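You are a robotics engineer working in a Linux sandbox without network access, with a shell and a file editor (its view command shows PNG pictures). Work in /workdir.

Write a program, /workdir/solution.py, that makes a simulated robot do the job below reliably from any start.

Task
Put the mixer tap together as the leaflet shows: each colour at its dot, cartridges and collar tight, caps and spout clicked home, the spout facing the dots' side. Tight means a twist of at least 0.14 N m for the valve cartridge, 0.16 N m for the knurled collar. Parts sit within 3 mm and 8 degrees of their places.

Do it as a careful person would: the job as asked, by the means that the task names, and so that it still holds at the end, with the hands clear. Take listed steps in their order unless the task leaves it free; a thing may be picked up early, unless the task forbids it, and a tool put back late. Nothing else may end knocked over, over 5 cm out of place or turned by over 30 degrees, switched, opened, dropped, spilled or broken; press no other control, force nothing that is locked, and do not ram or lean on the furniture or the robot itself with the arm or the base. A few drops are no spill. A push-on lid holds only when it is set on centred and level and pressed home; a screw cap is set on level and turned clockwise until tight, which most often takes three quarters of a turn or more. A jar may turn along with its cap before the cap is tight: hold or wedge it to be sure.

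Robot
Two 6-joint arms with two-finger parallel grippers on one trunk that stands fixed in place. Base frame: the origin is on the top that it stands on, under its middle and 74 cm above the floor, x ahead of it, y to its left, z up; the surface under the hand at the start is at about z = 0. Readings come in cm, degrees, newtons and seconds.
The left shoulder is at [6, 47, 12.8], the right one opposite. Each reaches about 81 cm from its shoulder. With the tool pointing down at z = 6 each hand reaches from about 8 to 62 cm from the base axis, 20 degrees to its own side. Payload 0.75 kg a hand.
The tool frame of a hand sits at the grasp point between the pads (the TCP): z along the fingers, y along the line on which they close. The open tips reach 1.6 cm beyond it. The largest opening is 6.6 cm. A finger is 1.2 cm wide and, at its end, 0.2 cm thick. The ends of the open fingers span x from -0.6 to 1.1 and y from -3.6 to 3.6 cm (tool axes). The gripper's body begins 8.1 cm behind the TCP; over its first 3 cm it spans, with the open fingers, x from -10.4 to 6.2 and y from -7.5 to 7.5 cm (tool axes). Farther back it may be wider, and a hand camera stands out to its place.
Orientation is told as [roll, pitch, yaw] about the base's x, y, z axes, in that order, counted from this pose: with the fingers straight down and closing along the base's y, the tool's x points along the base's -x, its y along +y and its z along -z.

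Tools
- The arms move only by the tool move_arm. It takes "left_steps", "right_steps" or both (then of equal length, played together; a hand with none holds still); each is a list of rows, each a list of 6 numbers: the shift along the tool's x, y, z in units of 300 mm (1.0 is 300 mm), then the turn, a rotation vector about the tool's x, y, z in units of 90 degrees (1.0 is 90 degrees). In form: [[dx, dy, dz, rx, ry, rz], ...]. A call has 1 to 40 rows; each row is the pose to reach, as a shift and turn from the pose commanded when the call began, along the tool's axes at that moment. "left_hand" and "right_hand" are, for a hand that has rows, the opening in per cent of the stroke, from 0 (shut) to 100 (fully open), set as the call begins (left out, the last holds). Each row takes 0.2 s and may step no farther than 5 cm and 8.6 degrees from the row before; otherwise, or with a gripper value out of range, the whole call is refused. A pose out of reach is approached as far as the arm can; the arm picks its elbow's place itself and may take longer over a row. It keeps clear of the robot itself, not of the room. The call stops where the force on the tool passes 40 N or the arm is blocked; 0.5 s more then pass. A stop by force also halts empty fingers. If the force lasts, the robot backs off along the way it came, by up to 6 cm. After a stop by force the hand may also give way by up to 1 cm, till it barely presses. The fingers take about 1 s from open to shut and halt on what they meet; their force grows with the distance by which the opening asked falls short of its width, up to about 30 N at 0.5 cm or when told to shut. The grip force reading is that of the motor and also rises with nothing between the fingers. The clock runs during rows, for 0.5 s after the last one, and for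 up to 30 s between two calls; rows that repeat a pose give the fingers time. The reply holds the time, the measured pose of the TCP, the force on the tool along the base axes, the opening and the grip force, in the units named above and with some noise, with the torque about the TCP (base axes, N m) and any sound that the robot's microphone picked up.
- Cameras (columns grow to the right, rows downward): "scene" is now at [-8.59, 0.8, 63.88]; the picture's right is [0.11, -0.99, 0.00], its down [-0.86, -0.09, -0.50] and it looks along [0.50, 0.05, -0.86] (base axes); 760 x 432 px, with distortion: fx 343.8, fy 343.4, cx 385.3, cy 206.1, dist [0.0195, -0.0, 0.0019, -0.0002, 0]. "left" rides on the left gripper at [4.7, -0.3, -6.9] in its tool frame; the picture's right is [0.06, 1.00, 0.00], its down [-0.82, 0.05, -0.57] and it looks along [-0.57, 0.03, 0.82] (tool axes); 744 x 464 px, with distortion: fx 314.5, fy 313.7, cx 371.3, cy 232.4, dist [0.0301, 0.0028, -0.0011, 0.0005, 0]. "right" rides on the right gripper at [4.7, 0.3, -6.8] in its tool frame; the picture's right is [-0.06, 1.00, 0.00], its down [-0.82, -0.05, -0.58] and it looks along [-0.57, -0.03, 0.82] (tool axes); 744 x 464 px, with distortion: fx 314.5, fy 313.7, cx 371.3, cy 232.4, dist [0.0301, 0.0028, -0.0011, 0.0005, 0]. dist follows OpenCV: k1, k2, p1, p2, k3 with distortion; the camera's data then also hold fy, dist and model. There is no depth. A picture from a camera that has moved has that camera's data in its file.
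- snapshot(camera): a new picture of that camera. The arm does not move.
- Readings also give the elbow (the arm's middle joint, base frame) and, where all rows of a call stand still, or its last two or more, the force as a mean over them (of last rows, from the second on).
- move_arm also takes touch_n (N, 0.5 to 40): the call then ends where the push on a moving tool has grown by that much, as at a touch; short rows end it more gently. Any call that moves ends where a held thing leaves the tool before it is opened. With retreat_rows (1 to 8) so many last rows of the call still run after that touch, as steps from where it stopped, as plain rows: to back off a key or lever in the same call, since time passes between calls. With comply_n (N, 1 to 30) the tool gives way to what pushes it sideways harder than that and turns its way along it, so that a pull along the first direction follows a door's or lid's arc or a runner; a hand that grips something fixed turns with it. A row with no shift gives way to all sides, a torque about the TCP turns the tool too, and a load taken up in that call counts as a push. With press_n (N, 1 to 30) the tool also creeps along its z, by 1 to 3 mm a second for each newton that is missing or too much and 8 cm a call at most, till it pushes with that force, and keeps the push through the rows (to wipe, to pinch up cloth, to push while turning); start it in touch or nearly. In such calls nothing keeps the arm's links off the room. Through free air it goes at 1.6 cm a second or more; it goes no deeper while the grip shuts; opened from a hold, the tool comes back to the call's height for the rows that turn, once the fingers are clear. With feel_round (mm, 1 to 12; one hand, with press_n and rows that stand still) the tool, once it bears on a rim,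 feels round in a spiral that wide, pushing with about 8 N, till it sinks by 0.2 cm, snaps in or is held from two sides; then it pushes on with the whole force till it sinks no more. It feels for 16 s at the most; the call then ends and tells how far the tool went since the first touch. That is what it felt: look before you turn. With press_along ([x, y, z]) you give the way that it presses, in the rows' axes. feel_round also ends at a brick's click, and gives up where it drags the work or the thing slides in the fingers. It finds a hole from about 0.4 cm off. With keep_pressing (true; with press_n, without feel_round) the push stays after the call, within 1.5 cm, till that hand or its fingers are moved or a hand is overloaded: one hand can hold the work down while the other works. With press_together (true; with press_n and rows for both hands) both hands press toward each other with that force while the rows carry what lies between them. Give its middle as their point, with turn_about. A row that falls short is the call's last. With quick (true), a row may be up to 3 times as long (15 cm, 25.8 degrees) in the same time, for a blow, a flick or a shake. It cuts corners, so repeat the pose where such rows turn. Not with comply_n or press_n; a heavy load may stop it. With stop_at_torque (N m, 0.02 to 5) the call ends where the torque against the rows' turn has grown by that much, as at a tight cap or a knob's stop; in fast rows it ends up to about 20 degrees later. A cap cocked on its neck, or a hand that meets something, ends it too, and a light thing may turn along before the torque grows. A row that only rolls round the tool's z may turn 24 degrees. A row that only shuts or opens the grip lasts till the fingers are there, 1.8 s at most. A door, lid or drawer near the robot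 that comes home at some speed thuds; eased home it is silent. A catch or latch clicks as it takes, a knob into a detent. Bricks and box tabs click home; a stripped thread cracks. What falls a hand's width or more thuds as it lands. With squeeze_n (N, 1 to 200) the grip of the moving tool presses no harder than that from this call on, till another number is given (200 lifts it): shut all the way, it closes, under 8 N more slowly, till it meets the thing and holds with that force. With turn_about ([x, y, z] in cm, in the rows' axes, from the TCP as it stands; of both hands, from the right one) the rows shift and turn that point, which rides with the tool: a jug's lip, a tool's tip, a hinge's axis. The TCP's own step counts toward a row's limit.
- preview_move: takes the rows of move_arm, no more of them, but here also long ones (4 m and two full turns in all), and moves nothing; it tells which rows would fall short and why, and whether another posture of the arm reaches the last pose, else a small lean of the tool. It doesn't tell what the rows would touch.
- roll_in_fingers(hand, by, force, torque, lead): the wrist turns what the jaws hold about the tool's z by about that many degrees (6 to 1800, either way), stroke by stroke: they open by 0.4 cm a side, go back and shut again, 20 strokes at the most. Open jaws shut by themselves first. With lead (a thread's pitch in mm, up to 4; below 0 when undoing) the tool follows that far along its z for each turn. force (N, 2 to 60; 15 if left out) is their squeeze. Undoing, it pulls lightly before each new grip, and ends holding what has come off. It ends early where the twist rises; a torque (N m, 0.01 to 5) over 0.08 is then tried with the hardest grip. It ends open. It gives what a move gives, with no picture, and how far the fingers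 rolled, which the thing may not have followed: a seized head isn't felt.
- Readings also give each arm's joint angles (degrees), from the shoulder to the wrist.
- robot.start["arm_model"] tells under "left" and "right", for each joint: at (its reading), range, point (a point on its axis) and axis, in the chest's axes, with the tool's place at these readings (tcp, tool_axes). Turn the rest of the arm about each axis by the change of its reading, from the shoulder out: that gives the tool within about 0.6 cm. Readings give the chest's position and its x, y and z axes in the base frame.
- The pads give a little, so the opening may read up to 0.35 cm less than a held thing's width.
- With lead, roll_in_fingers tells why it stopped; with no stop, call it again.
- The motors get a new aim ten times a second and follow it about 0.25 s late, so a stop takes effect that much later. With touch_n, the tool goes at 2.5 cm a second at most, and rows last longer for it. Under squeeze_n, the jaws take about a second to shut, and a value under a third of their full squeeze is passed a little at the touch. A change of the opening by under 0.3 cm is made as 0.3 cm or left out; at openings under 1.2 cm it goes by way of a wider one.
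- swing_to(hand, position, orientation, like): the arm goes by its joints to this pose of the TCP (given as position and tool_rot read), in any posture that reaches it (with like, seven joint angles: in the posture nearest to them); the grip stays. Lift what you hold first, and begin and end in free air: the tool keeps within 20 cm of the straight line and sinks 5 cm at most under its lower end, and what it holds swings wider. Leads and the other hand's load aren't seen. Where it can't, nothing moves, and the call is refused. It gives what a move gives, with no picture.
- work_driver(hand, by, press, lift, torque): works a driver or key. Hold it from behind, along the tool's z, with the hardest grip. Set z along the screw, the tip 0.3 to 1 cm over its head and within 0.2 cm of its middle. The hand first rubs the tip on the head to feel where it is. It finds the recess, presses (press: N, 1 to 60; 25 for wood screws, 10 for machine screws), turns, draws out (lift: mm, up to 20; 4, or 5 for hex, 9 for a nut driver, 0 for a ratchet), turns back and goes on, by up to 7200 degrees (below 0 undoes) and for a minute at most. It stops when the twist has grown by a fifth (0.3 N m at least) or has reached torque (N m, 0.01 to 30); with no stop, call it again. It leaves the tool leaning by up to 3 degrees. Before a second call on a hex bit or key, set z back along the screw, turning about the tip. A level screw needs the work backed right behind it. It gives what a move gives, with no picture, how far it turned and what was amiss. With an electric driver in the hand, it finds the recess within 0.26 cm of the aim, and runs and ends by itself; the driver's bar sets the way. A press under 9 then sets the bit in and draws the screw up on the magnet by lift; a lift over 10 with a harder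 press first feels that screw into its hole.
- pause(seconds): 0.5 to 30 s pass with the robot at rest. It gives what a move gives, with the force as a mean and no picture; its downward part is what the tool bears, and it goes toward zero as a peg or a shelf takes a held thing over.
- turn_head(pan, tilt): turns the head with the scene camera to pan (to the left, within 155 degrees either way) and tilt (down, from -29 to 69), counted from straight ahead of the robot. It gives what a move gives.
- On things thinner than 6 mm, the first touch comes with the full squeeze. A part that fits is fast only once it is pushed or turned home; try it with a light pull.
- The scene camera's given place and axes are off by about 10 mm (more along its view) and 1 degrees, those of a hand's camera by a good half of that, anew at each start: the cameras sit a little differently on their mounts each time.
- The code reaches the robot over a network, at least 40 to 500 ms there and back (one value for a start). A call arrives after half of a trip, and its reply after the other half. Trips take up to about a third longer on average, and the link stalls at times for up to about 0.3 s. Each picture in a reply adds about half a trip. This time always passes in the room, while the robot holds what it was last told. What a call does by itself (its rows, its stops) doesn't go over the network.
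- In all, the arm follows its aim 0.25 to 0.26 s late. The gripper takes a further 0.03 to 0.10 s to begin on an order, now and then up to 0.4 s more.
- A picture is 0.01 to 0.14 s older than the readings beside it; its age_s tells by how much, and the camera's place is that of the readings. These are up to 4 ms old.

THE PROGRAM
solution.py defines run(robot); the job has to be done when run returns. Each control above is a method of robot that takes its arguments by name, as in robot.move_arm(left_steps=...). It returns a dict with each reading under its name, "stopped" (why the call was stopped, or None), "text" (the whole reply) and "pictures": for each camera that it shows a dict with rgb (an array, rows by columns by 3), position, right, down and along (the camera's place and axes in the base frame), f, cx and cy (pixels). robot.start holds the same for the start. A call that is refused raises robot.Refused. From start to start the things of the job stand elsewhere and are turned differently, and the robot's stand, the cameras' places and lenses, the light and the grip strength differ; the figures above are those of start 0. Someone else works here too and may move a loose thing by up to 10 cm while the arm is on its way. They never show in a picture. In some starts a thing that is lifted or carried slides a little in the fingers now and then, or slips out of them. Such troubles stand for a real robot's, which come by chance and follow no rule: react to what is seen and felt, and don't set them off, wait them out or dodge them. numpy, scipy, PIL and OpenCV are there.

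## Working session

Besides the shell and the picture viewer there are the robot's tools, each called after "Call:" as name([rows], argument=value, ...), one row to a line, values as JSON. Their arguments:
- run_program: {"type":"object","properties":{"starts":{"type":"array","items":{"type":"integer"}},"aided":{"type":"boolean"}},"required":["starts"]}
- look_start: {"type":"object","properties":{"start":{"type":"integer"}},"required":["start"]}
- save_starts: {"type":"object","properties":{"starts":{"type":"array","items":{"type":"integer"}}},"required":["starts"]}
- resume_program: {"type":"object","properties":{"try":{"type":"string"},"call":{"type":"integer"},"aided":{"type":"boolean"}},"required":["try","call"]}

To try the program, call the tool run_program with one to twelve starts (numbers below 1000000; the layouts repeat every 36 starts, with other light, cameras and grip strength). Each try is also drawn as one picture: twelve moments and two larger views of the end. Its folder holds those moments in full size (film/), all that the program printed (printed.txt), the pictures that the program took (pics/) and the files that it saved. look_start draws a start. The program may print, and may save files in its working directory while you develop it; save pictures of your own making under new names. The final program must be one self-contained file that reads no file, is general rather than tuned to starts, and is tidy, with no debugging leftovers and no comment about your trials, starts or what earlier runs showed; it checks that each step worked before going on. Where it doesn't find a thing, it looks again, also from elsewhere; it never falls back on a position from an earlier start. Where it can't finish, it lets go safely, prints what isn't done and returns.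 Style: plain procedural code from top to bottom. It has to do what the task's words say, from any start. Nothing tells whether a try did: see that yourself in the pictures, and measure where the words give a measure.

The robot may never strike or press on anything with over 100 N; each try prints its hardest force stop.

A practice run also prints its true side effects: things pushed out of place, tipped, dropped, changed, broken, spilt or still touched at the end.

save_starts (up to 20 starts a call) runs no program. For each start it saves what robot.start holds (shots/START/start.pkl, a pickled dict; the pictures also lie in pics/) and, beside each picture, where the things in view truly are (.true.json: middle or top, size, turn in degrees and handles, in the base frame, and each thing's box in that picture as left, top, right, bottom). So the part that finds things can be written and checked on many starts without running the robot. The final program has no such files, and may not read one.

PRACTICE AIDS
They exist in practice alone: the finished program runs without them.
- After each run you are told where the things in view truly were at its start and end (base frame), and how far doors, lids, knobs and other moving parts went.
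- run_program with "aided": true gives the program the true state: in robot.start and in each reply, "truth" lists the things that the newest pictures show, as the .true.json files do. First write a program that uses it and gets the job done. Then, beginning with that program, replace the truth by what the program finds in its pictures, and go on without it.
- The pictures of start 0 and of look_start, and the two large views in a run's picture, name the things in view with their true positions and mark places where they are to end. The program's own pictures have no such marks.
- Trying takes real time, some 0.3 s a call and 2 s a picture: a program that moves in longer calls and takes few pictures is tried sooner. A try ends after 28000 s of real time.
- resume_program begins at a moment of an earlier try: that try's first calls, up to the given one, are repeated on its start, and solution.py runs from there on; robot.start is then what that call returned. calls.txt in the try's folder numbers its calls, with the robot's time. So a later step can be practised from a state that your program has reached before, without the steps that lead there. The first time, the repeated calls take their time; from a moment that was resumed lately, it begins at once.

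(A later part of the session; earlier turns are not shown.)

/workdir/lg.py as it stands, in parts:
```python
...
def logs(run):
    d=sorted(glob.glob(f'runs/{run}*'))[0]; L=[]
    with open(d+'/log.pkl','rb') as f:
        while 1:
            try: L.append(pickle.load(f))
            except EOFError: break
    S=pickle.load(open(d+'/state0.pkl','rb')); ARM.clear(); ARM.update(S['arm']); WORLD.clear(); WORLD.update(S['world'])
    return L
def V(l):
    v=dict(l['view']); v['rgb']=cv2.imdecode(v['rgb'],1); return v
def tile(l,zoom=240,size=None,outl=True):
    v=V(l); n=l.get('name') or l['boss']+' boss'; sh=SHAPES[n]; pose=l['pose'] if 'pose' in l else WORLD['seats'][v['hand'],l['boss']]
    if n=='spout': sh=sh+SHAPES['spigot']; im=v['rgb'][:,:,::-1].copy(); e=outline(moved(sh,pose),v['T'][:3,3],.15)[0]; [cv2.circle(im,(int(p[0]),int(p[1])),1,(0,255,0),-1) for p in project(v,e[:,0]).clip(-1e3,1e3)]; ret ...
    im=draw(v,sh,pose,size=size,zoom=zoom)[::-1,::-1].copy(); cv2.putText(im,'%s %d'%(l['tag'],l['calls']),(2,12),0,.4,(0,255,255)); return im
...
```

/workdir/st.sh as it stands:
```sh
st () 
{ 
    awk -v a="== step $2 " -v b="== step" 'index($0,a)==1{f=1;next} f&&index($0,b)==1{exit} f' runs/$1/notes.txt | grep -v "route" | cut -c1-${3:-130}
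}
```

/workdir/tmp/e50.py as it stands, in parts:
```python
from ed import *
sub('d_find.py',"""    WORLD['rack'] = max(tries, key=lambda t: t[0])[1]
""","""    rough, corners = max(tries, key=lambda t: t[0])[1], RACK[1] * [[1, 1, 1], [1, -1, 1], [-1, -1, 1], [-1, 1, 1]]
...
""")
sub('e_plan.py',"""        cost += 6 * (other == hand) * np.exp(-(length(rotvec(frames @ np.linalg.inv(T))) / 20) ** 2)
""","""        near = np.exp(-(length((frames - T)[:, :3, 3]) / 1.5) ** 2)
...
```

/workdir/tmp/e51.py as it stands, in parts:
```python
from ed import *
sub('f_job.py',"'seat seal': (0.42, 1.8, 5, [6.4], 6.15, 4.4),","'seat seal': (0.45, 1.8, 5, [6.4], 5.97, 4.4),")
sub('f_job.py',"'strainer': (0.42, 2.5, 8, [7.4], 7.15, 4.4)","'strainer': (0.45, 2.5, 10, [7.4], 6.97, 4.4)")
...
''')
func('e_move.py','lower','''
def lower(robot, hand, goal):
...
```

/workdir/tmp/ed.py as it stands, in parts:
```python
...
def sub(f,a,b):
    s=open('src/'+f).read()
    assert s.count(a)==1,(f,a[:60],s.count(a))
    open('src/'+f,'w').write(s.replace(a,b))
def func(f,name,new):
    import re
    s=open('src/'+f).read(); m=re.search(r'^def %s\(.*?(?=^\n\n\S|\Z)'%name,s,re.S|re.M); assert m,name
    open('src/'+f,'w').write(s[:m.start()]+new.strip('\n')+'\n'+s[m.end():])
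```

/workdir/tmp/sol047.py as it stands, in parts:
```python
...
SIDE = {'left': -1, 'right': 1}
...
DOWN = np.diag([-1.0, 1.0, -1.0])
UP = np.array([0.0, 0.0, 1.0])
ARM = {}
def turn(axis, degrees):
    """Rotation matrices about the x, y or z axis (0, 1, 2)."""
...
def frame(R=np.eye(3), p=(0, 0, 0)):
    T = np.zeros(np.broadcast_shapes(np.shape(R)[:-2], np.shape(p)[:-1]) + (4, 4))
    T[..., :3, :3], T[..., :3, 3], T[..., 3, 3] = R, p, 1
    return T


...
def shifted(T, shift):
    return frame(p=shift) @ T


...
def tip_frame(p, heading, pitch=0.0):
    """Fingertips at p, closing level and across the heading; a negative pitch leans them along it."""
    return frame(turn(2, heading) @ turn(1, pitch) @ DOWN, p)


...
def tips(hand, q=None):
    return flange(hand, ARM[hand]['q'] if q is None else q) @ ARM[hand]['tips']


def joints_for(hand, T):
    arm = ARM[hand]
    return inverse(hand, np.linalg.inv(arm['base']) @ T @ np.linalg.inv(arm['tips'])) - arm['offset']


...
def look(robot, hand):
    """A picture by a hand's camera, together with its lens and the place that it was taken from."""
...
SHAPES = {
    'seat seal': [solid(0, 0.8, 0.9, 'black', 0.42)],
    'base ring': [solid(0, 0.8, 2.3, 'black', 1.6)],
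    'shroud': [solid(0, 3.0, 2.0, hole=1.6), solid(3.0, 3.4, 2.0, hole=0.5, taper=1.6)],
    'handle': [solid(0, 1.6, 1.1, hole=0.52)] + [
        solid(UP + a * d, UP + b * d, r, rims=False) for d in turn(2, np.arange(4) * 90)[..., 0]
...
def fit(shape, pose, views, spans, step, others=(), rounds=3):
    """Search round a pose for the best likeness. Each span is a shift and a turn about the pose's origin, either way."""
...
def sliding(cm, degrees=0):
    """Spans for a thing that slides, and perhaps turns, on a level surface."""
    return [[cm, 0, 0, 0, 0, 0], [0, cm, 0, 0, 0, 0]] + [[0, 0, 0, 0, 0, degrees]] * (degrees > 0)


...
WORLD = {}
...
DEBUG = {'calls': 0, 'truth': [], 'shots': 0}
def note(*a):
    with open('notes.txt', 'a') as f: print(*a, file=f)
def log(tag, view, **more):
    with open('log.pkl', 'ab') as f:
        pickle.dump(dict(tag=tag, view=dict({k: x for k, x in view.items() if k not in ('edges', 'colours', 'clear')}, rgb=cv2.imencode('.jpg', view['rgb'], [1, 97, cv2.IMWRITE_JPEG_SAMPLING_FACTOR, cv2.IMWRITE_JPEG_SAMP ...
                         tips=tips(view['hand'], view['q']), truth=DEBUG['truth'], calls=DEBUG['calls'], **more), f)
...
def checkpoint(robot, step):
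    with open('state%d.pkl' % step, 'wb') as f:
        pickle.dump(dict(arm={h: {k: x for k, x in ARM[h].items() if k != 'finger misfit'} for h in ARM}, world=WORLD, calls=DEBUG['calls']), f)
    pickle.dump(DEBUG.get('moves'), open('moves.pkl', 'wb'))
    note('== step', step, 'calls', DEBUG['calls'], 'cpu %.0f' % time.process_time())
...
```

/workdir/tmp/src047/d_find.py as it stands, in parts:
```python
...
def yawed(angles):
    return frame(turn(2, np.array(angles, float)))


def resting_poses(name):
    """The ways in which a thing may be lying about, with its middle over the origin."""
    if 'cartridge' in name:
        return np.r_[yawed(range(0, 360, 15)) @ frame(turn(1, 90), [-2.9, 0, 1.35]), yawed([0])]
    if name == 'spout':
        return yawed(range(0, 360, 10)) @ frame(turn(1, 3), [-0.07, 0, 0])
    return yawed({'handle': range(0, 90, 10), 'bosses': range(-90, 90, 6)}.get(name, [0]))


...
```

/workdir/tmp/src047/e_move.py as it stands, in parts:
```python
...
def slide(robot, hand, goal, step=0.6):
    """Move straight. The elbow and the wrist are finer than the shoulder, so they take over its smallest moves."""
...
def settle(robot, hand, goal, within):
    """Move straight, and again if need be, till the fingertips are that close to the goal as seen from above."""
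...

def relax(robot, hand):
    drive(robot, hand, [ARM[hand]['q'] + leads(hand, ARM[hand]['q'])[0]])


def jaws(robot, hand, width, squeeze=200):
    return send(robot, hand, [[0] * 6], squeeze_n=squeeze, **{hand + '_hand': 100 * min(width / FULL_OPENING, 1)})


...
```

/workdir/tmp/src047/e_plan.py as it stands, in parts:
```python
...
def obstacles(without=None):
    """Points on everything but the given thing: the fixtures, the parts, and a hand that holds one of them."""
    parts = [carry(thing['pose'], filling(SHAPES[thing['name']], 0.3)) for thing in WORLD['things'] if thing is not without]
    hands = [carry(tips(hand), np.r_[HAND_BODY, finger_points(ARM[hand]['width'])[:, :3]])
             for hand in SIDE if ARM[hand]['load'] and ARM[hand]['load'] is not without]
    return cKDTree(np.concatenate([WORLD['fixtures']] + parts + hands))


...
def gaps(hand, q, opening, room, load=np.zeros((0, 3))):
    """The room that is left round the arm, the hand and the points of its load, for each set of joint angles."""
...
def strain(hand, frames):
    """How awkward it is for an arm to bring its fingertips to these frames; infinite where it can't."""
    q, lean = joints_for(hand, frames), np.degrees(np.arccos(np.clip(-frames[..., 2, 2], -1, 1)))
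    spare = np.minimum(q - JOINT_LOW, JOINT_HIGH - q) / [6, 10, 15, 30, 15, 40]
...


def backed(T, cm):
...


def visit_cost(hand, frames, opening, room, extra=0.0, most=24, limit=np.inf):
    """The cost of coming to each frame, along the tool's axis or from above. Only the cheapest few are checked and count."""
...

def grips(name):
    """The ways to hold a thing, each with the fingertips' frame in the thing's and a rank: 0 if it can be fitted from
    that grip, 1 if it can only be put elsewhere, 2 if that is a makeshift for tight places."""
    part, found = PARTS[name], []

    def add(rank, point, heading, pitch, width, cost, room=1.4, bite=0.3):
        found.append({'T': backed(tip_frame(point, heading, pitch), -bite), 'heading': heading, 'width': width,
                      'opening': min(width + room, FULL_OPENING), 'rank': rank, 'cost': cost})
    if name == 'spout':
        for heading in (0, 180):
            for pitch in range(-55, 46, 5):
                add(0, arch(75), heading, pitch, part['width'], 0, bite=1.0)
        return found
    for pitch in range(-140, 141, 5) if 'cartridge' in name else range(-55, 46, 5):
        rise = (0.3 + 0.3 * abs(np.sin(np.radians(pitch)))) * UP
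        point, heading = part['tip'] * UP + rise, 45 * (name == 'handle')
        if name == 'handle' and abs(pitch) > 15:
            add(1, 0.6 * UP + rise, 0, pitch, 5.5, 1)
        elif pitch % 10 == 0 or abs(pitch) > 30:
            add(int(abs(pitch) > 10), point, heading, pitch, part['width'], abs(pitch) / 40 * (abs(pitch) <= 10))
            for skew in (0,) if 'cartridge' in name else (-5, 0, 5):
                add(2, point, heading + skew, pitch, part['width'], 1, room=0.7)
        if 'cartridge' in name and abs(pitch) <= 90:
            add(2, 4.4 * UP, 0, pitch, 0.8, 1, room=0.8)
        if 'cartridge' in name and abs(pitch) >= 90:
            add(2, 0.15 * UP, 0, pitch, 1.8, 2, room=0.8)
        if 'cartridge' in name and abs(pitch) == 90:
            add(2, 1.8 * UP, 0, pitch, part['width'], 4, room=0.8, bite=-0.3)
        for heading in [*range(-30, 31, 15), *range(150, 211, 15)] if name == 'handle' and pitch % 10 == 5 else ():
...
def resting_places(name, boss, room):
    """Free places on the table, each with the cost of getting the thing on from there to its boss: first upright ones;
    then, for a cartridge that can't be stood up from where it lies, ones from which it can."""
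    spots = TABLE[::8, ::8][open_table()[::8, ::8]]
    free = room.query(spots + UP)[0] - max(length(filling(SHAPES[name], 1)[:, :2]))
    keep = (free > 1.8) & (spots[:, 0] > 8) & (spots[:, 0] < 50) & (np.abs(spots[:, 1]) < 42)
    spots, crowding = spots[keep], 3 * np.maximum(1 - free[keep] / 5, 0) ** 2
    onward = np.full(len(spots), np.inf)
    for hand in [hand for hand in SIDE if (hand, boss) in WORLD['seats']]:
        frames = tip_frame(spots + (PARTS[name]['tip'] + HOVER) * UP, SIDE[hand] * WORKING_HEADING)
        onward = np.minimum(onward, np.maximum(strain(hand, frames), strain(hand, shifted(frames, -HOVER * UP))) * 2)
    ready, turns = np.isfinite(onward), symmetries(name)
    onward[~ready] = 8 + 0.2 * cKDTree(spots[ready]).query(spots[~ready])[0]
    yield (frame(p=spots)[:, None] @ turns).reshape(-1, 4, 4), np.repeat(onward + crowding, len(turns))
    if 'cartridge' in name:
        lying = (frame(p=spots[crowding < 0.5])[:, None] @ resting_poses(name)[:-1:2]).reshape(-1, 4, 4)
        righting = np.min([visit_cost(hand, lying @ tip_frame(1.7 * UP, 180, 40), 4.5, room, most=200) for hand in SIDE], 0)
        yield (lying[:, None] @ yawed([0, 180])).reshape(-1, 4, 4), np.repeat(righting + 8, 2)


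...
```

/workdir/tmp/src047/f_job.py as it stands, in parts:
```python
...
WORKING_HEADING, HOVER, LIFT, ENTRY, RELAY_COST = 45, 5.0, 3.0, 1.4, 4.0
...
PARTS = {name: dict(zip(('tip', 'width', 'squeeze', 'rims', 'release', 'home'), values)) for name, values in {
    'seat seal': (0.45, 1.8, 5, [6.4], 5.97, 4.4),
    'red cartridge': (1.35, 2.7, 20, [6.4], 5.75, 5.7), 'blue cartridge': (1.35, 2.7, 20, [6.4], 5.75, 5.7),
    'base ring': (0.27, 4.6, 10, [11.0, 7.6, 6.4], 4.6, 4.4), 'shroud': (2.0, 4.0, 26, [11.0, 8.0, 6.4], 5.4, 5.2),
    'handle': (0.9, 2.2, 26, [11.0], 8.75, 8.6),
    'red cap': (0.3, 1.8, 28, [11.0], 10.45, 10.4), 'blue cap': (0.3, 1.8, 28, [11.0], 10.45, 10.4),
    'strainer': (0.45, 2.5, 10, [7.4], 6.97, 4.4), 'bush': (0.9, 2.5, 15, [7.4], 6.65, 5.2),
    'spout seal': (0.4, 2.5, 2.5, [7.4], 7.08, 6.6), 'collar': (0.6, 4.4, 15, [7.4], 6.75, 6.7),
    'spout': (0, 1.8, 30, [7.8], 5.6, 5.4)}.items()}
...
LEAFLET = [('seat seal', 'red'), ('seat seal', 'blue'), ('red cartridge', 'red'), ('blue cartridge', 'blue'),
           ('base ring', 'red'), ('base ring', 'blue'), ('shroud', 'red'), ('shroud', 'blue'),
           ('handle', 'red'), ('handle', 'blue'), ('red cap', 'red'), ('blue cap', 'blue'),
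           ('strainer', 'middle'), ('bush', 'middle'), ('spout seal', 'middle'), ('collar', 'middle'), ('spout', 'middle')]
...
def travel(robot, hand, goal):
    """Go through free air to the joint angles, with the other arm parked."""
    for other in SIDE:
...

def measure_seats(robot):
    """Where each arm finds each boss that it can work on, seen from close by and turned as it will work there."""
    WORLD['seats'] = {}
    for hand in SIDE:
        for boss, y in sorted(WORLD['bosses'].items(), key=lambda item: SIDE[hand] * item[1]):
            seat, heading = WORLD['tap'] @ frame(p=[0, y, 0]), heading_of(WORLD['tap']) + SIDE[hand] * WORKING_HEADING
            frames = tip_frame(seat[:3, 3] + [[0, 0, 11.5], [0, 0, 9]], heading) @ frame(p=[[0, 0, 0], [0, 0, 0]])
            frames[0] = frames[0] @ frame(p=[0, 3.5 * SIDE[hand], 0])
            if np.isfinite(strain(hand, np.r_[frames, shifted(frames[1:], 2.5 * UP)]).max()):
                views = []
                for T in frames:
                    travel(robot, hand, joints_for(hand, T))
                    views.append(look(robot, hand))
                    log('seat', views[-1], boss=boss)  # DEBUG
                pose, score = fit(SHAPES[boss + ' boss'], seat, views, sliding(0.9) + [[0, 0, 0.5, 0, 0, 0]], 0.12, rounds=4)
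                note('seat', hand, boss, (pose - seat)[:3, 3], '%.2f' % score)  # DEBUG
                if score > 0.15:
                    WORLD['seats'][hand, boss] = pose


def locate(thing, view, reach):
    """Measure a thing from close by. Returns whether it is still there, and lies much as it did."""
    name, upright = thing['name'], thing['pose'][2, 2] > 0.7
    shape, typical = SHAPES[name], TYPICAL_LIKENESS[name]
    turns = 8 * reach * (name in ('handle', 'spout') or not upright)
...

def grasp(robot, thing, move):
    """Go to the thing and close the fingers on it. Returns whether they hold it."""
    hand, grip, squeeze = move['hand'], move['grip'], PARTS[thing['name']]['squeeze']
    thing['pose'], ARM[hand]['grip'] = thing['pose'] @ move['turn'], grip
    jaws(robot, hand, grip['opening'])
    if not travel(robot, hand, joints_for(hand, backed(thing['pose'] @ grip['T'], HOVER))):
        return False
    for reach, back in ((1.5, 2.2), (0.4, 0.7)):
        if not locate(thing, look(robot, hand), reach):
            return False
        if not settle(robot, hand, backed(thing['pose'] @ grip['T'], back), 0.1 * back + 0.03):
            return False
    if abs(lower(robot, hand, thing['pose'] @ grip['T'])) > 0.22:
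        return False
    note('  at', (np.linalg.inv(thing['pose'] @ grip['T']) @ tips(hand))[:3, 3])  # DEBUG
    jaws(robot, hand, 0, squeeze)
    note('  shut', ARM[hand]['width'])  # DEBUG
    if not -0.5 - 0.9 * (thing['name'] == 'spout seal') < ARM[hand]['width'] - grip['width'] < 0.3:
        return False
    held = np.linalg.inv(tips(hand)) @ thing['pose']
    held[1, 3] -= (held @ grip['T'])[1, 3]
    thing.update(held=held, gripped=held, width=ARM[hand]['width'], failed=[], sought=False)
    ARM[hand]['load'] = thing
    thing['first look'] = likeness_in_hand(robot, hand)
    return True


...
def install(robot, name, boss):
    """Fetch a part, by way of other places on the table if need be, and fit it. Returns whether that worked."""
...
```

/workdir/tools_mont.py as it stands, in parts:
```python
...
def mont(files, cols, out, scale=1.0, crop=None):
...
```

View /workdir/tmp/m.png

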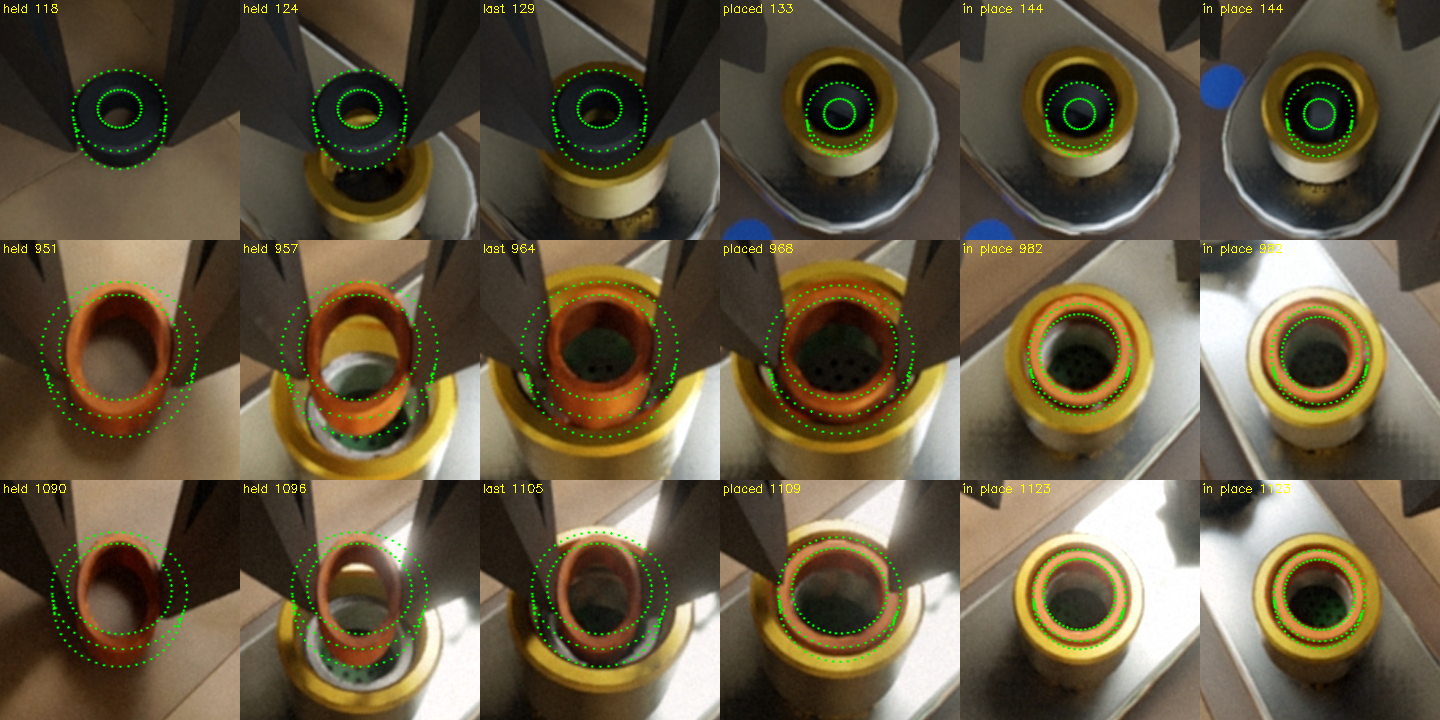

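```bash
cd /workdir; cat > t39.py <<'EOF'
from lg import *
for d in sorted(glob.glob(f'runs/{sys.argv[1]}*')):
    L=logs(d[5:]); P=[l for l in L if l['tag']=='in place' and l['name'] in('seat seal','strainer')]; steps=open(d+'/notes.txt').read().split('== step')
    o=[]
    for (a,b),k in zip(zip(P[::2],P[1::2]),(1,2,13)):
        h=a['view']['hand']; seat=WORLD['seats'][h,a['boss']]
        pose,sc=fit(SHAPES[a['boss']+' boss'],seat,[V(a),V(b)],sliding(.4)+[[0,0,.5,0,0,0]],.1,rounds=4)
        dn=[l.split(']')[3].split()[-1] for l in steps[k].splitlines() if l.startswith('  down') and l.count(']')>3]; tp=[l.split()[-1] for l in steps[k].splitlines() if l.startswith('  tamp')]
        sh=[re.findall(r'\[(.*?)\]',l)[2].split()[2] for l in steps[k].splitlines() if re.match(r'  down \d',l)]
        e=(pose-seat)[:3,3]; o.append('%s %s z%5.2f short %5s tamp %5s'%(h[0],e[:2]@a['tips'][:2,:2],e[2],sh[-1],tp[0] if tp else ''))
    print(d[-2:],' | '.join(o), ' mount',*[ARM[h]['errors'][12:15] for h in SIDE])
EOF
python3 t39.py 047
```

```text
20 l [-0.02  0.09] z-0.08 short  0.15 tamp  0.19 | l [0.02 0.04] z-0.08 short  0.08 tamp  0.28 | l [0.04 0.05] z-0.01 short  0.12 tamp        mount [ 0.16 -0.35  0.07] [ 0.39 -0.13  0.02]
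21 l [-0.12 -0.01] z-0.25 short  0.16 tamp  0.32 | l [-0.09  0.06] z-0.28 short  0.11 tamp  0.17 | l [-0.04 -0.01] z-0.09 short  0.31 tamp        mount [-0.21 -0.11  1.02] [-0.2  -0.35 -0.23]
22 l [0.07 0.07] z 0.03 short  0.16 tamp  0.39 | l [0.07 0.07] z-0.08 short  0.18 tamp  0.15  mount [ 0.31 -0.11 -0.04] [-0.15  0.06  0.98]
23 l [-0.02 -0.  ] z-0.00 short  0.35 tamp  0.71 | r [-0.07 -0.08] z-0.28 short  0.18 tamp  0.21 | l [-0.01 -0.  ] z-0.09 short  0.25 tamp        mount [0.42 0.8  0.41] [-0.15  0.38  0.32]
24 l [0.01 0.02] z 0.18 short  0.12 tamp   0.4 | r [-0.02  0.01] z 0.06 short  0.05 tamp  0.12 | l [ 0.07 -0.08] z 0.26 short  0.25 tamp        mount [-0.    0.17 -0.6 ] [0.39 0.02 0.17]
25 l [-0.09 -0.03] z-0.04 short  0.21 tamp  0.38 | r [-0.07 -0.05] z-0.38 short  0.01 tamp -0.07 | l [-0.07 -0.03] z-0.32 short  0.15 tamp        mount [ 0.53  0.6  -0.06] [-0.05 -0.14  0.13]
26 l [-0.    0.01] z 0.16 short  0.14 tamp  0.42 | l [-0.03  0.02] z 0.14 short  0.07 tamp  0.27 | l [ 0. -0.] z 0.03 short  0.11 tamp        mount [0.24 0.27 0.03] [ 0.11 -0.37 -0.28]
27 l [-0.01 -0.  ] z 0.05 short  0.14 tamp  0.53 | r [0.02 0.01] z 0.10 short   0.1 tamp  0.18 | r [0.02 0.02] z-0.09 short  0.12 tamp        mount [ 1.12 -0.13 -1.63] [ 0.4   0.29 -0.3 ]
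28 l [ 0.05 -0.03] z 0.22 short   0.2 tamp  0.47 | r [-0.05  0.03] z-0.03 short  0.16 tamp  0.36 | l [ 0.02 -0.01] z 0.12 short   0.2 tamp        mount [ 0.49 -0.28 -0.57] [0.12 0.27 0.19]
29 l [ 0.02 -0.02] z 0.10 short  0.05 tamp  0.37 | r [-0.05  0.06] z-0.14 short -0.02 tamp  0.29 | l [ 0.05 -0.03] z 0.13 short  0.13 tamp        mount [ 0.73  0.15 -0.71] [-0.06 -0.67  0.08]
30 l [0.01 0.04] z-0.20 short  0.15 tamp  0.25 | r [-0.18 -0.07] z-0.57 short   0.1 tamp  0.04 | l [-0.07  0.08] z-0.29 short   0.1 tamp        mount [ 0.83 -0.23 -0.41] [ 0.01 -0.05 -0.95]
31 l [-0.11 -0.03] z-0.24 short  0.08 tamp  0.18 | r [-0.08 -0.04] z-0.35 short    0. tamp  0.67  mount [ 0.19  0.34 -0.72] [ 0.4  -0.17 -0.45]
```

```bash
cd /workdir; . ./st.sh; st 047_start29 2 110 | grep -v "locate\|  at \|last\|placed"; st 047_start29 7 110 | grep -v "locate\|  at \|last\|placed"; grep -l "DROPPED\|left the tool\|held thing" runs/0[34]*/notes.txt; grep -h "DROPPED" runs/0[34]*/notes.txt
```

```text
red cartridge red left [46.34 20.99] cost 13.7 head -19 pitch -10 w 2.7 ('relay', array([16.55, 20.91,  1.35])
  shut 2.59
  in hand [0. 0. 0.] 0.95 w 2.59 
red cartridge red right [16.55 20.91] cost 6.9 head 120 pitch -50 w 2.7 ('relay', array([20.4,  8.8,  0. ]))
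  FAILED [16.75 19.64  1.4 ] 
red cartridge red left [15.97 21.06] cost 8.9 head -59 pitch 40 w 2.7 ('relay', array([37.2, 28. ,  0. ]))
  shut 2.59
  DROPPED red cartridge [16.29 19.94  9.31] 0.23 193
STOP left ["left joints allow a turn about the tool's z of: [170.0, -170.0]", 'stopped in row 4 (left hand): t
  found again [-3.12 -3.1   0.  ]
red cartridge red left [13.17 16.84] cost 7.0 head -54 pitch 35 w 2.7 ('relay', array([37.2, 40. ,  0. ]))
  shut 2.58
  in hand [0. 0. 0.] 0.93 w 2.58 
red cartridge red left [37.2 40. ] cost 0.0 head -15 pitch 0 w 2.7 
  shut 2.59
  DROPPED red cartridge [37.15 40.02 10.8 ] 0.39 242
STOP left ["left joints allow a turn about the tool's z of: [170.0, -180.0]", 'stopped in row 6 (left hand): t
  found again [1.94 2.09 1.35]
red cartridge red left [39.09 42.11] cost 13.7 head 42 pitch 0 w 2.7 ('relay', array([16.55, 20.91,  1.35]))
  shut 2.58
  in hand [0. 0. 0.] 0.78 w 2.58 
red cartridge red right [16.55 20.91] cost 6.9 head 120 pitch -50 w 2.7 ('relay', array([20.4,  8.8,  0. ]))
  shut 2.58
  DROPPED red cartridge [16.63 21.8   4.53] 0.0 290
STOP right ["right joints allow a turn about the tool's z of: [250.0, -100.0]", 'stopped in row 9 (right hand)
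  found again [0.46 0.02 0.  ]
red cartridge red right [17.09 21.83] cost 6.9 head 122 pitch -50 w 2.7 ('relay', array([20.4,  8.8,  0. ]))
  shut 2.58
  in hand [0.1 0.  0. ] 0.92 w 2.58 
red cartridge red left [20.4  8.8] cost 0.0 head -60 pitch 0 w 2.7 
  shut 2.59
  in hand [0. 0. 0.] 0.83 w 2.59 
  down 5.85 [0. 0.] [0.02 0.01 0.02] [ 0.07  0.04 -0.02] [ 0.2  0.5 -8.3] -0.02
  down [ 0.02 -0.04  0.08] [ 2.2 -3.   1.7] 0.13 0.08
  screwed 1155 w2.58 z0.06 0.07 w2.56 z-0.10 0.08 w2.58 z-0.01 0.05 w2.58 z0.06 0.07 w2.59 z-0.16 0.02 w2.59 z
shroud blue right [ 52.32 -25.8 ] cost 1.5 head -0 pitch 10 w 4.0 
  shut 3.74
   ['heard: thud'] call 773
  DROPPED shroud [ 48.97 -27.45  16.61] 0.0 773
STOP right ["right joints allow a turn about the tool's z of: [150.0, -190.0]", 'heard: thud', 'stopped in row
  found again [ 1.39 -2.17  0.  ]
shroud blue right [ 50.36 -29.62] cost 4.4 head -15 pitch 20 w 4.0 ('relay', array([ 20.4, -32. ,   0. ]))
  shut 3.83
  in hand [0. 0. 0.] 1.00 w 3.83 
shroud blue right [ 20.4 -32. ] cost 0.0 head 45 pitch 0 w 4.0 
  shut 3.83
  DROPPED shroud [ 27.5  -21.54  12.09] 0.0 818
STOP right ["right joints allow a turn about the tool's z of: [170.0, -170.0]", 'stopped in row 6 (right hand)
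  found again [-4.98 -0.65  0.  ]
shroud blue right [ 22.52 -22.18] cost 0.0 head 60 pitch 0 w 4.0 
  shut 3.76
  in hand [0. 0. 0.] 1.16 w 3.76 
  down 10.45 [0. 0.] [-0.01 -0.02 -0.04] [0.1  0.09 0.12] [-0.8 -1.  -0.6] -0.13 0.12
  down 7.45 [0. 0.] [ 0.01  0.04 -0.06] [ 0.01 -0.01  0.29] [-1.9 -2.9  1.6] 0.34 0.29 0.29
  in hand [0. 0. 0.] 1.01 w 3.76 
  down 7.45 [-0.06  0.05] [-0.03  0.01 -0.06] [ 0.01 -0.04  0.28] [-2.5 -4.9 -1.7] 0.33 0.29 0.28
  in hand [0. 0. 0.] 1.05 w 3.76 
  down 7.45 [ 0.01 -0.11] [-0.02 -0.04 -0.04] [-0.03  0.02  0.08] [-1.2 -1.9 -1.9] 0.08
  down 5.85 [0. 0.] [ 0.01  0.04 -0.07] [-0.05 -0.06  0.03] [-2.  -3.3 -2.4] 0.2 0.03
  down [-0.02 -0.    0.1 ] [-2.2 -2.5 -1.8] 0.15 0.1
  in place 0.51 caught 0.47 [ 0.   -0.28  0.65] 
runs/033_start15/notes.txt
runs/037_start1/notes.txt
runs/038_start6/notes.txt
runs/045_start37/notes.txt
runs/046_start72/notes.txt
runs/046_start82/notes.txt
runs/047_start22/notes.txt
runs/047_start29/notes.txt
  DROPPED collar [38.57 35.73  3.03] 3.55 807
  DROPPED blue cartridge [39.57 -8.03 10.51] 0.0 330
  DROPPED red cartridge [28.72 28.43  6.87] 0.0 181
  DROPPED red cartridge [44.49  8.63 11.25] 0.0 231
  DROPPED shroud [16.5  15.3  13.03] 0.26 543
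  DROPPED red cartridge [16.29 19.94  9.31] 0.23 193
  DROPPED red cartridge [37.15 40.02 10.8 ] 0.39 242
  DROPPED red cartridge [16.63 21.8   4.53] 0.0 290
  DROPPED shroud [ 48.97 -27.45  16.61] 0.0 773
  DROPPED shroud [ 27.5  -21.54  12.09] 0.0 818
```

View /workdir/runs/047_start22/film.png

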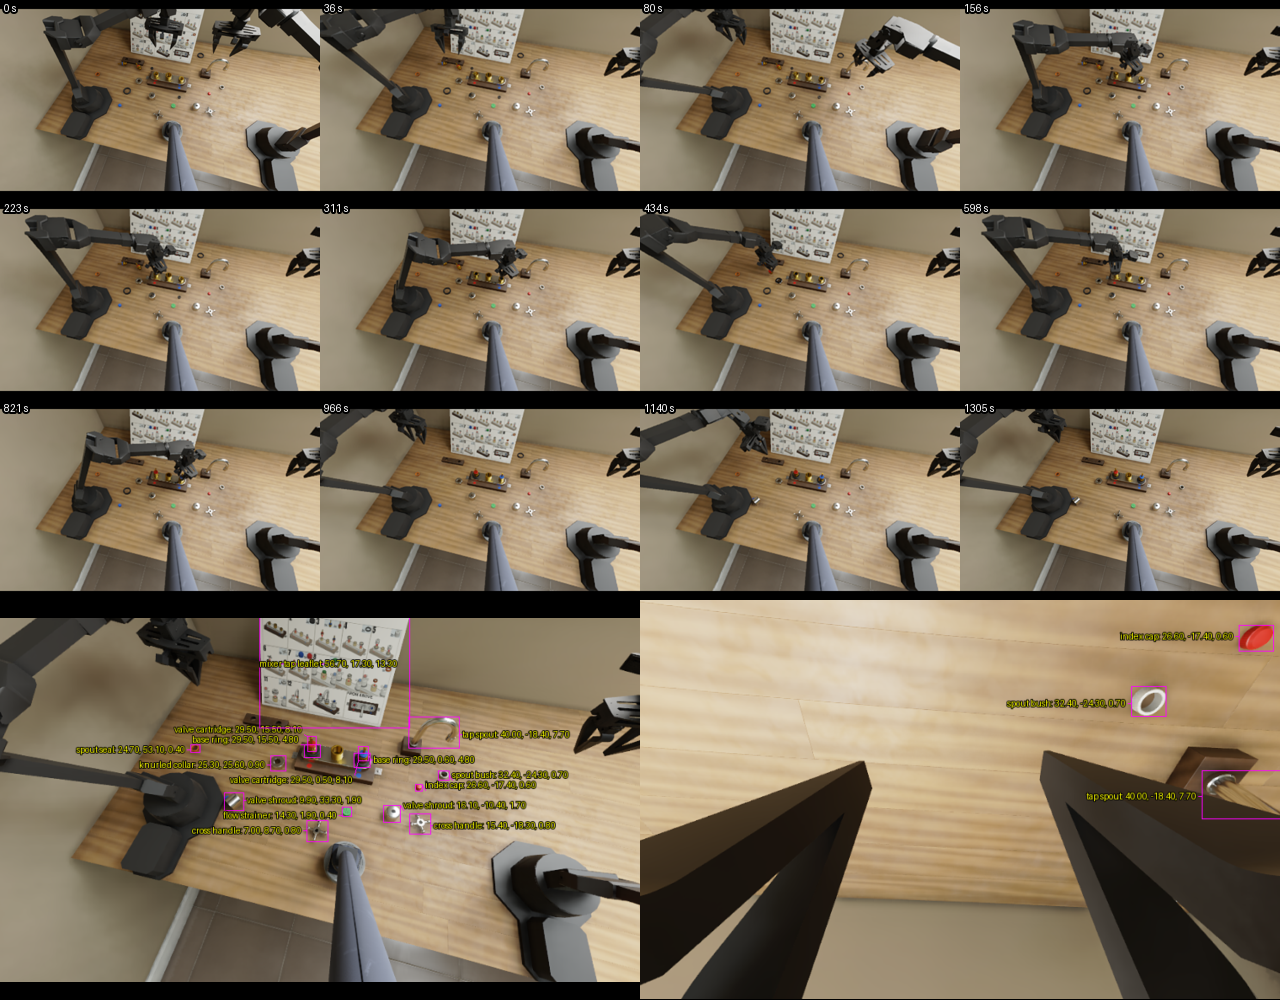

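```bash
cd /workdir; . ./st.sh; st 047_start27 10 120 | grep -v "  at \|last\|placed\|shut" | head -42; echo; st 047_start30 10 120 | grep -v "  at \|last\|placed\|shut" | head -32; cat > t38.py <<'EOF'
from lg import *
ims=[]
for r,n,k in (('047_start27','red cap',slice(1,13)),('047_start30','red cap',slice(2,14)),('047_start31','blue cartridge',slice(11,23))):
    L=[l for l in logs(r) if l.get('name')==n and l['tag']!='search'][k]
    if 'cart' in n: L=[l for l in logs(r) if l.get('name')==n and l['tag'] in('last','placed','screwed')][:6]
    ims+=[tile(l,size=75 if 'cap' in n else 130) for l in L]
mont(ims,6,'tmp/m.png',1)
EOF
python3 t38.py
```

```text
red cap red right [ 14.44 -20.68] cost 4.4 head 105 pitch -10 w 1.8 ('relay', array([39.6,  1.6,  0. ]))
  locate [0. 0. 0.] 0.68
  locate [-0.06  0.02  0.  ] 0.63
  in hand [0. 0. 0.] 0.88 w 1.67 
red cap red left [39.6  1.6] cost 0.0 head -60 pitch 0 w 1.8 
  locate [ 0.16 -0.02  0.  ] 0.54
  locate [ 0.02 -0.02  0.  ] 0.66
  FAILED [39.9   1.54  0.54] 
red cap red left [39.79  1.57] cost 2.1 head -105 pitch 0 w 1.8 
  locate [ 0.06 -0.05  0.  ] 0.57
  locate [0.   0.02 0.  ] 0.68
  FAILED [40.05  1.36  1.11] 
red cap red left [39.85  1.54] cost 4.2 head 45 pitch 0 w 1.8 
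  locate [-0.21 -0.03  0.  ] 0.77
  locate [-0.02 -0.04  0.  ] 0.74
  in hand [ 0.   0.  -0.1] 0.63 w 1.67 
  down 10.45 [0. 0.] [ 0.09 -0.04  0.2 ] [ 0.22 -0.25  0.4 ] [ 2.9 -4.5  1.8] 0.6 0.4 0.4
  in hand [ 0.1  0.  -0.1] 0.75 w 1.67 
  down 10.45 [-0.06  0.05] [ 0.02 -0.04  0.13] [ 0.05 -0.1   0.35] [0.3 0.3 1.3] 0.35 0.35 0.35
  in hand [ 0.1  0.  -0.1] 0.73 w 1.67 
  down 10.45 [ 0.01 -0.11] [0.01 0.04 0.01] [ 0.07 -0.03  0.34] [-1.8  3.5  0.1] 0.34 0.34 0.34
  in hand [0.1 0.  0. ] 0.45 w 1.67 
  down 10.45 [0.08 0.1 ] [0.02 0.07 0.15] [-0.01 -0.2   0.22] [ 2.2 -3.4  0.8] 0.33 0.27 0.22
  press 0.5 [ 0.13 -0.19 -0.01] [ 3.4 -6.3  7.3] [0.14 0.11 0.  ]
  press 0.9 [ 0.08 -0.1  -0.  ] [ 2.4 -5.  11.1] [ 0.12  0.12 -0.03]
  press 1.3 [ 0.06 -0.08 -0.01] [ 2.1 -4.7 13.8] [ 0.14  0.13 -0.02]
  press 1.7 [ 0.07 -0.13 -0.02] [ 0.8 -2.9 15.7] [0.15 0.13 0.  ]
  press 2.1 [ 0.07 -0.14 -0.03] [-0.4 -2.8 18.2] [0.17 0.09 0.03]
  press 2.5 [ 0.06 -0.14 -0.03] [ 0.3 -2.5 20.9] [ 0.11  0.13 -0.02]
  press 2.9 [ 0.07 -0.15 -0.03] [ 0.2 -2.6 25.1] [ 0.17  0.14 -0.02]
  press 3.3 [ 0.11 -0.22 -0.04] [ 1.7 -0.9 31. ] [0.18 0.17 0.  ]
red cap red left [29.53  5.51] cost 5.6 head -30 pitch 0 w 1.8 ('relay', array([30. , 20.8,  0. ]))
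  locate [ 0.39 -0.28  0.  ] 0.47
  locate [0.04 0.02 0.  ] 0.42
  in hand [-0.6  0.  -0.3] 0.36 w 1.67 
red cap red left [30.  20.8] cost 0.0 head -45 pitch 0 w 1.8 
  locate [-0.94  0.94  0.  ] 0.72
  locate [ 0.02 -0.06  0.  ] 0.60
  in hand [0. 0. 0.] 0.90 w 1.67 
  down 10.47 [0. 0.] [ 0.03 -0.02  0.04] [ 0.04 -0.07  0.53] [-0.7  1.4  3.2] 0.63 0.61 0.53
  in hand [-0.1  0.   0.1] 0.92 w 1.67 
  down 10.45 [-0.06  0.05] [-0.    0.04  0.09] [ 0.07 -0.09  0.02] [-0.1 -0.8 -1.2] 0.17 0.17 0.02

red cap red right [ 37.56 -17.64] cost 4.5 head 45 pitch -20 w 1.8 ('relay', array([22.8,  8.8,  0. ]))
  locate [ 1.48 -0.12  0.  ] 0.01
  FAILED [ 36.4  -18.93   5.05] 
  found again [6.28 6.42 0.  ]
red cap red right [ 43.84 -11.22] cost 4.4 head 60 pitch 0 w 1.8 ('relay', array([25.2,  6.4,  0. ]))
  locate [ 0.  -0.1  0. ] 0.76
  locate [ 0.   -0.02  0.  ] 0.74
  in hand [0. 0. 0.] 1.01 w 1.68 
red cap red left [25.2  6.4] cost 0.0 head -105 pitch 0 w 1.8 
  locate [0.09 0.18 0.  ] 0.49
  locate [-0.02 -0.08  0.  ] 0.60
  in hand [ 0.   0.  -0.1] 0.68 w 1.68 
  down 10.50 [0. 0.] [-0.05  0.02 -0.17] [-0.   -0.07  0.55] [ 1.8 -1.2  5.7] 0.56 0.55 0.55
  in hand [ 0.   0.  -0.1] 0.69 w 1.68 
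  down 10.50 [-0.06  0.05] [-0.03 -0.01  0.17] [-0.   -0.04  0.45] [-0.9  1.7 -0.7] 0.46 0.45 0.45
  in hand [ 0.   0.  -0.1] 0.58 w 1.68 
  down 10.50 [ 0.01 -0.11] [ 0.   -0.05  0.03] [-0.   -0.06  0.52] [-0.3  0.6  2.3] 0.54 0.54 0.52
  in hand [-0.1  0.   0. ] 0.63 w 1.68 
  down 10.45 [0.08 0.1 ] [ 0.   -0.02  0.03] [-0.01 -0.11  0.12] [-0.3  0.2 -1.6] 0.14 0.19 0.12
  press 0.5 [ 0.07 -0.16  0.01] [ 2.8 -3.4  2.1] [ 0.12  0.14 -0.02]
  press 0.9 [ 0.09 -0.16 -0.16] [ 4.6 -4.5  8.4] [0.18 0.18 0.  ]
  press 1.3 [ 0.09 -0.15 -0.17] [ 4.3 -5.6 11.3] [ 0.17  0.13 -0.01]
  press 1.7 [ 0.07 -0.14 -0.17] [ 4.  -5.6 13.4] [0.19 0.11 0.  ]
   ['heard: snap'] call 800
  press 2.1 [ 0.09 -0.15 -0.27] [ 4.2 -3.9 16. ] [0.21 0.17 0.  ]
```

View /workdir/tmp/m.png

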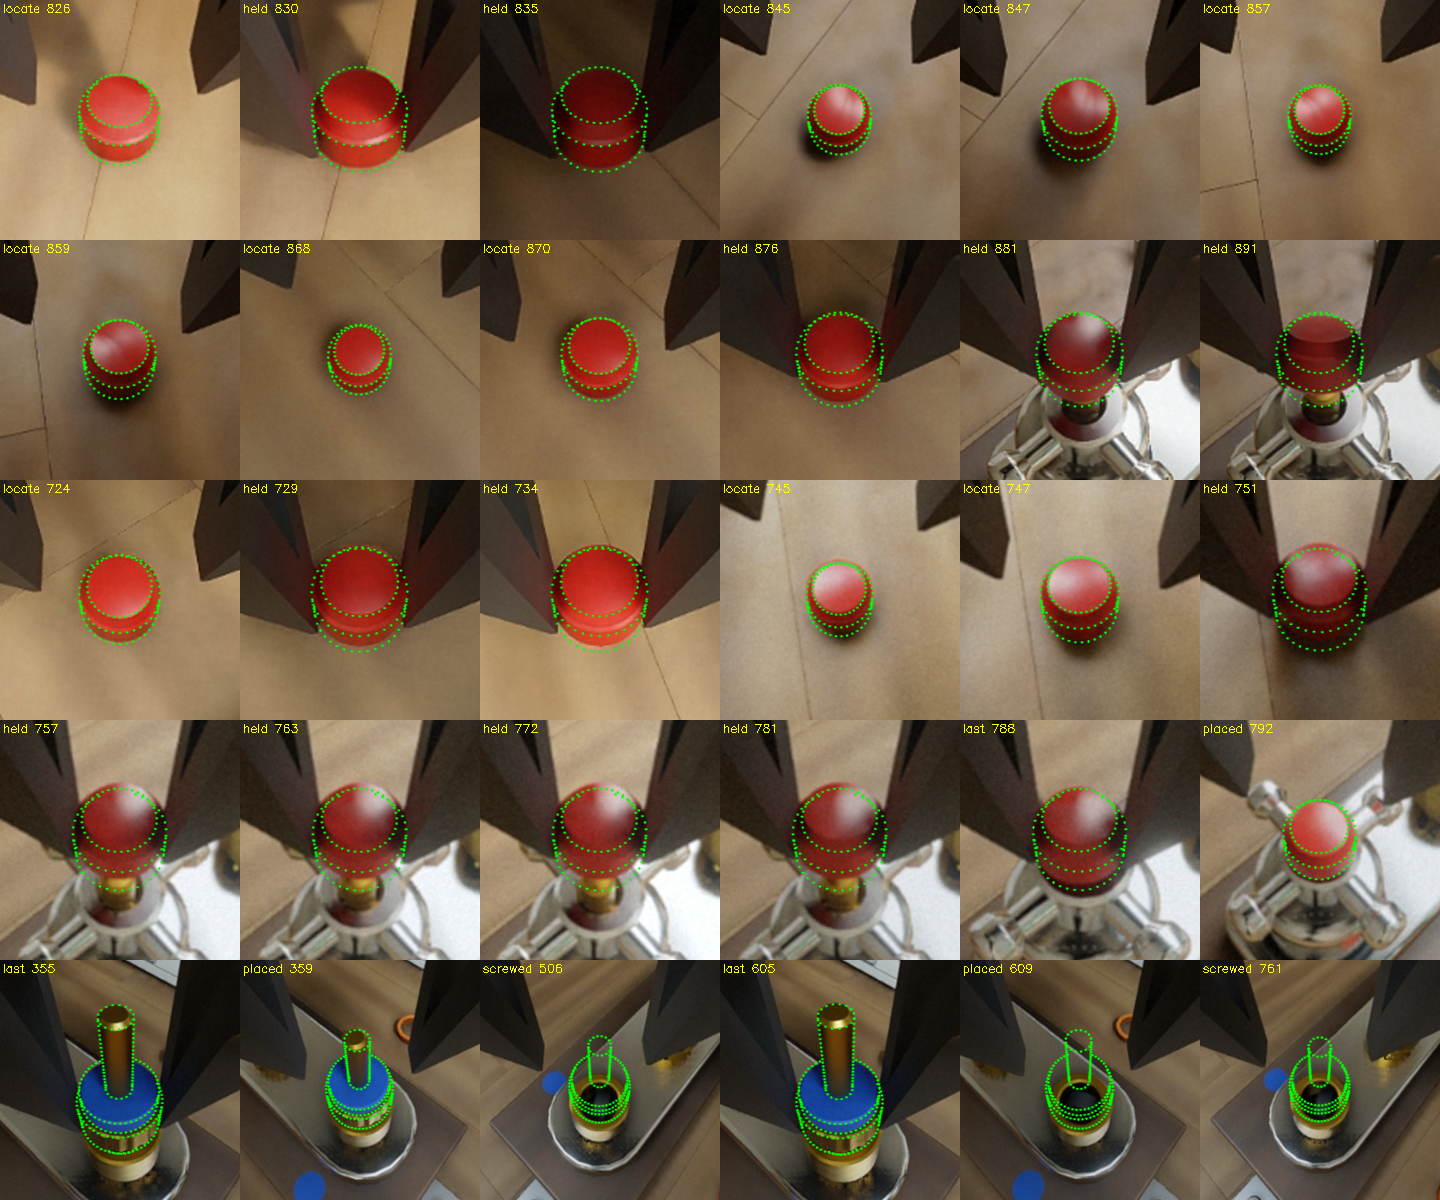

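```bash
cd /workdir; cat > tmp/e52.py <<'EOF'
from ed import *
sub('e_move.py','''def relax(robot, hand):''','''def feel_height(robot, hand, touching):
    """Touch a level surface lightly. Returns how much higher the fingertips meet it than at the expected frame."""
    for depth in (0.3, 0.6, 0.9):
        slide(robot, hand, shifted(touching, -depth * UP), 0.3)
        height = (tips(hand) - touching)[2, 3]
        if height + depth > 0.28:
            break
    note('  felt %.2f' % height, depth, ARM[hand]['force'])  # DEBUG
    return height


def relax(robot, hand):''')
func('f_job.py','measure_seats','''
def measure_seats(robot):
    """Where each arm finds each boss that it can work on: by a look from close by, turned as it will work there,
    and by a touch on its rim."""
    WORLD['seats'] = {}
    for hand in SIDE:
        for boss, y in sorted(WORLD['bosses'].items(), key=lambda item: SIDE[hand] * item[1]):
            shape, seat = SHAPES[boss + ' boss'], WORLD['tap'] @ frame(p=[0, y, 0])
            rim = tip_frame(shape[0]['T'][:3, 3] + shape[0]['height'] * UP, SIDE[hand] * WORKING_HEADING)
            if not np.isfinite(strain(hand, shifted(seat @ rim, np.outer([0, 2.2, 4.5], UP))).max()):
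                continue
            jaws(robot, hand, 4.6)
            travel(robot, hand, joints_for(hand, backed(seat @ rim, 2.2)))
            view = look(robot, hand)
            log('seat', view, boss=boss)  # DEBUG
            seat, score = fit(shape, seat, [view], sliding(1.2), 0.12)
            note('seat', hand, boss, (seat - WORLD['tap'] @ frame(p=[0, y, 0]))[:3, 3], '%.2f' % score)  # DEBUG
            if score > 0.15:
                jaws(robot, hand, 2 * shape[0]['hole'] + 0.2)
                settle(robot, hand, backed(seat @ rim, 0.7), 0.1)
                height = feel_height(robot, hand, seat @ rim)
                WORLD['seats'][hand, boss] = fit(shape, shifted(seat, height * UP), [view], sliding(0.4), 0.1, rounds=4)[0]
                slide(robot, hand, backed(tips(hand), 3))
''')
sub('f_job.py',"""        if not locate(thing, look(robot, hand), reach):
            return False
        if not settle(robot, hand, backed(thing['pose'] @ grip['T'], back), 0.1 * back + 0.03):
            return False
""","""        view = look(robot, hand)
        if not locate(thing, view, reach) or not settle(robot, hand, backed(thing['pose'] @ grip['T'], back), 0.1 * back + 0.03):
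            return False
    if grip['rank'] == 0 and move['place'] is None and thing['name'] != 'spout':
        level_with_table(robot, hand, thing, view)
""")
sub('f_job.py','''def grasp(robot, thing, move):''','''def level_with_table(robot, hand, thing, view):
    """Touch the table beside a thing, if there is room, and measure the thing anew at that height."""
    grip = thing['pose'] @ ARM[hand]['grip']['T']
    touching = shifted(grip, (thing['pose'][2, 3] - grip[2, 3] + 0.55 * abs(grip[2, 0])) * UP)
    if gaps(hand, joints_for(hand, touching), ARM[hand]['width'], obstacles(thing)) > 0.15:
        thing['pose'] = shifted(thing['pose'], feel_height(robot, hand, touching) * UP)
        locate(thing, view, 0.4)
        settle(robot, hand, backed(thing['pose'] @ ARM[hand]['grip']['T'], 0.4), 0.1)


def grasp(robot, thing, move):''')
sub('f_job.py',"'spout seal': (0.4, 2.5, 2.5, [7.4], 7.08, 6.6)","'spout seal': (0.45, 2.5, 2.5, [7.4], 7.1, 6.6)")
sub('d_find.py',"""    if 'cartridge' in name:
        return np.r_[yawed(range(0, 360, 15)) @ frame(turn(1, 90), [-2.9, 0, 1.35]), yawed([0])]
""","""    if 'cartridge' in name:
        return np.r_[yawed(range(0, 360, 15)) @ frame(turn(1, 90), [-2.9, 0, 1.35]), yawed([0])]
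    if name == 'shroud':
        return np.r_[yawed(range(0, 360, 15)) @ frame(turn(1, 90), [-2, 0, 1.95]), yawed([0]), [frame(DOWN, 3.4 * UP)]]
""")
sub('e_plan.py',"for pitch in range(-140, 141, 5) if 'cartridge' in name else range(-55, 46, 5):","for pitch in range(-180, 180, 5) if tips_over(name) else range(-55, 46, 5):")
sub('e_plan.py',"""    if 'cartridge' in name:
        lying = (frame(p=spots[crowding < 0.5])[:, None] @ resting_poses(name)[:-1:2]).reshape(-1, 4, 4)
        righting = np.min([visit_cost(hand, lying @ tip_frame(1.7 * UP, 180, 40), 4.5, room, most=200) for hand in SIDE], 0)
""","""    if tips_over(name):
        lying = (frame(p=spots[crowding < 0.5])[:, None] @ resting_poses(name)[:24:2]).reshape(-1, 4, 4)
        frames, opening = lying @ tip_frame((PARTS[name]['tip'] + 0.35) * UP, 180, 40), PARTS[name]['width'] + 1.8
        righting = np.min([visit_cost(hand, frames, opening, room, most=200) for hand in SIDE], 0)
""")
sub('e_plan.py',"then, for a cartridge that can't be stood up from where it lies, ones from which it can.","then, for a thing that can't be stood up from where it lies, ones from which it can.")
sub('e_plan.py',"for skew in (0,) if 'cartridge' in name else (-5, 0, 5):","for skew in (0,) if 'cartridge' in name or abs(pitch) > 55 else (-5, 0, 5):")
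sub('e_plan.py','''def grips(name):''','''def tips_over(name):
    return 'cartridge' in name or name == 'shroud'


def grips(name):''')
EOF
PYTHONPATH=tmp python3 tmp/e52.py; cat > exp/short.py <<'EOF'

LEAFLET_FULL = LEAFLET
def work(robot, first):
    for step, (name, boss) in enumerate([('seat seal', 'red'), ('seat seal', 'blue'), ('strainer', 'middle'), ('bush', 'middle'), ('spout seal', 'middle')]):
        if not install(robot, name, boss): print('Not done', name, boss)
        checkpoint(robot, step + 1)
EOF
sh build.sh exp/short.py
```

```text
(no output)
```

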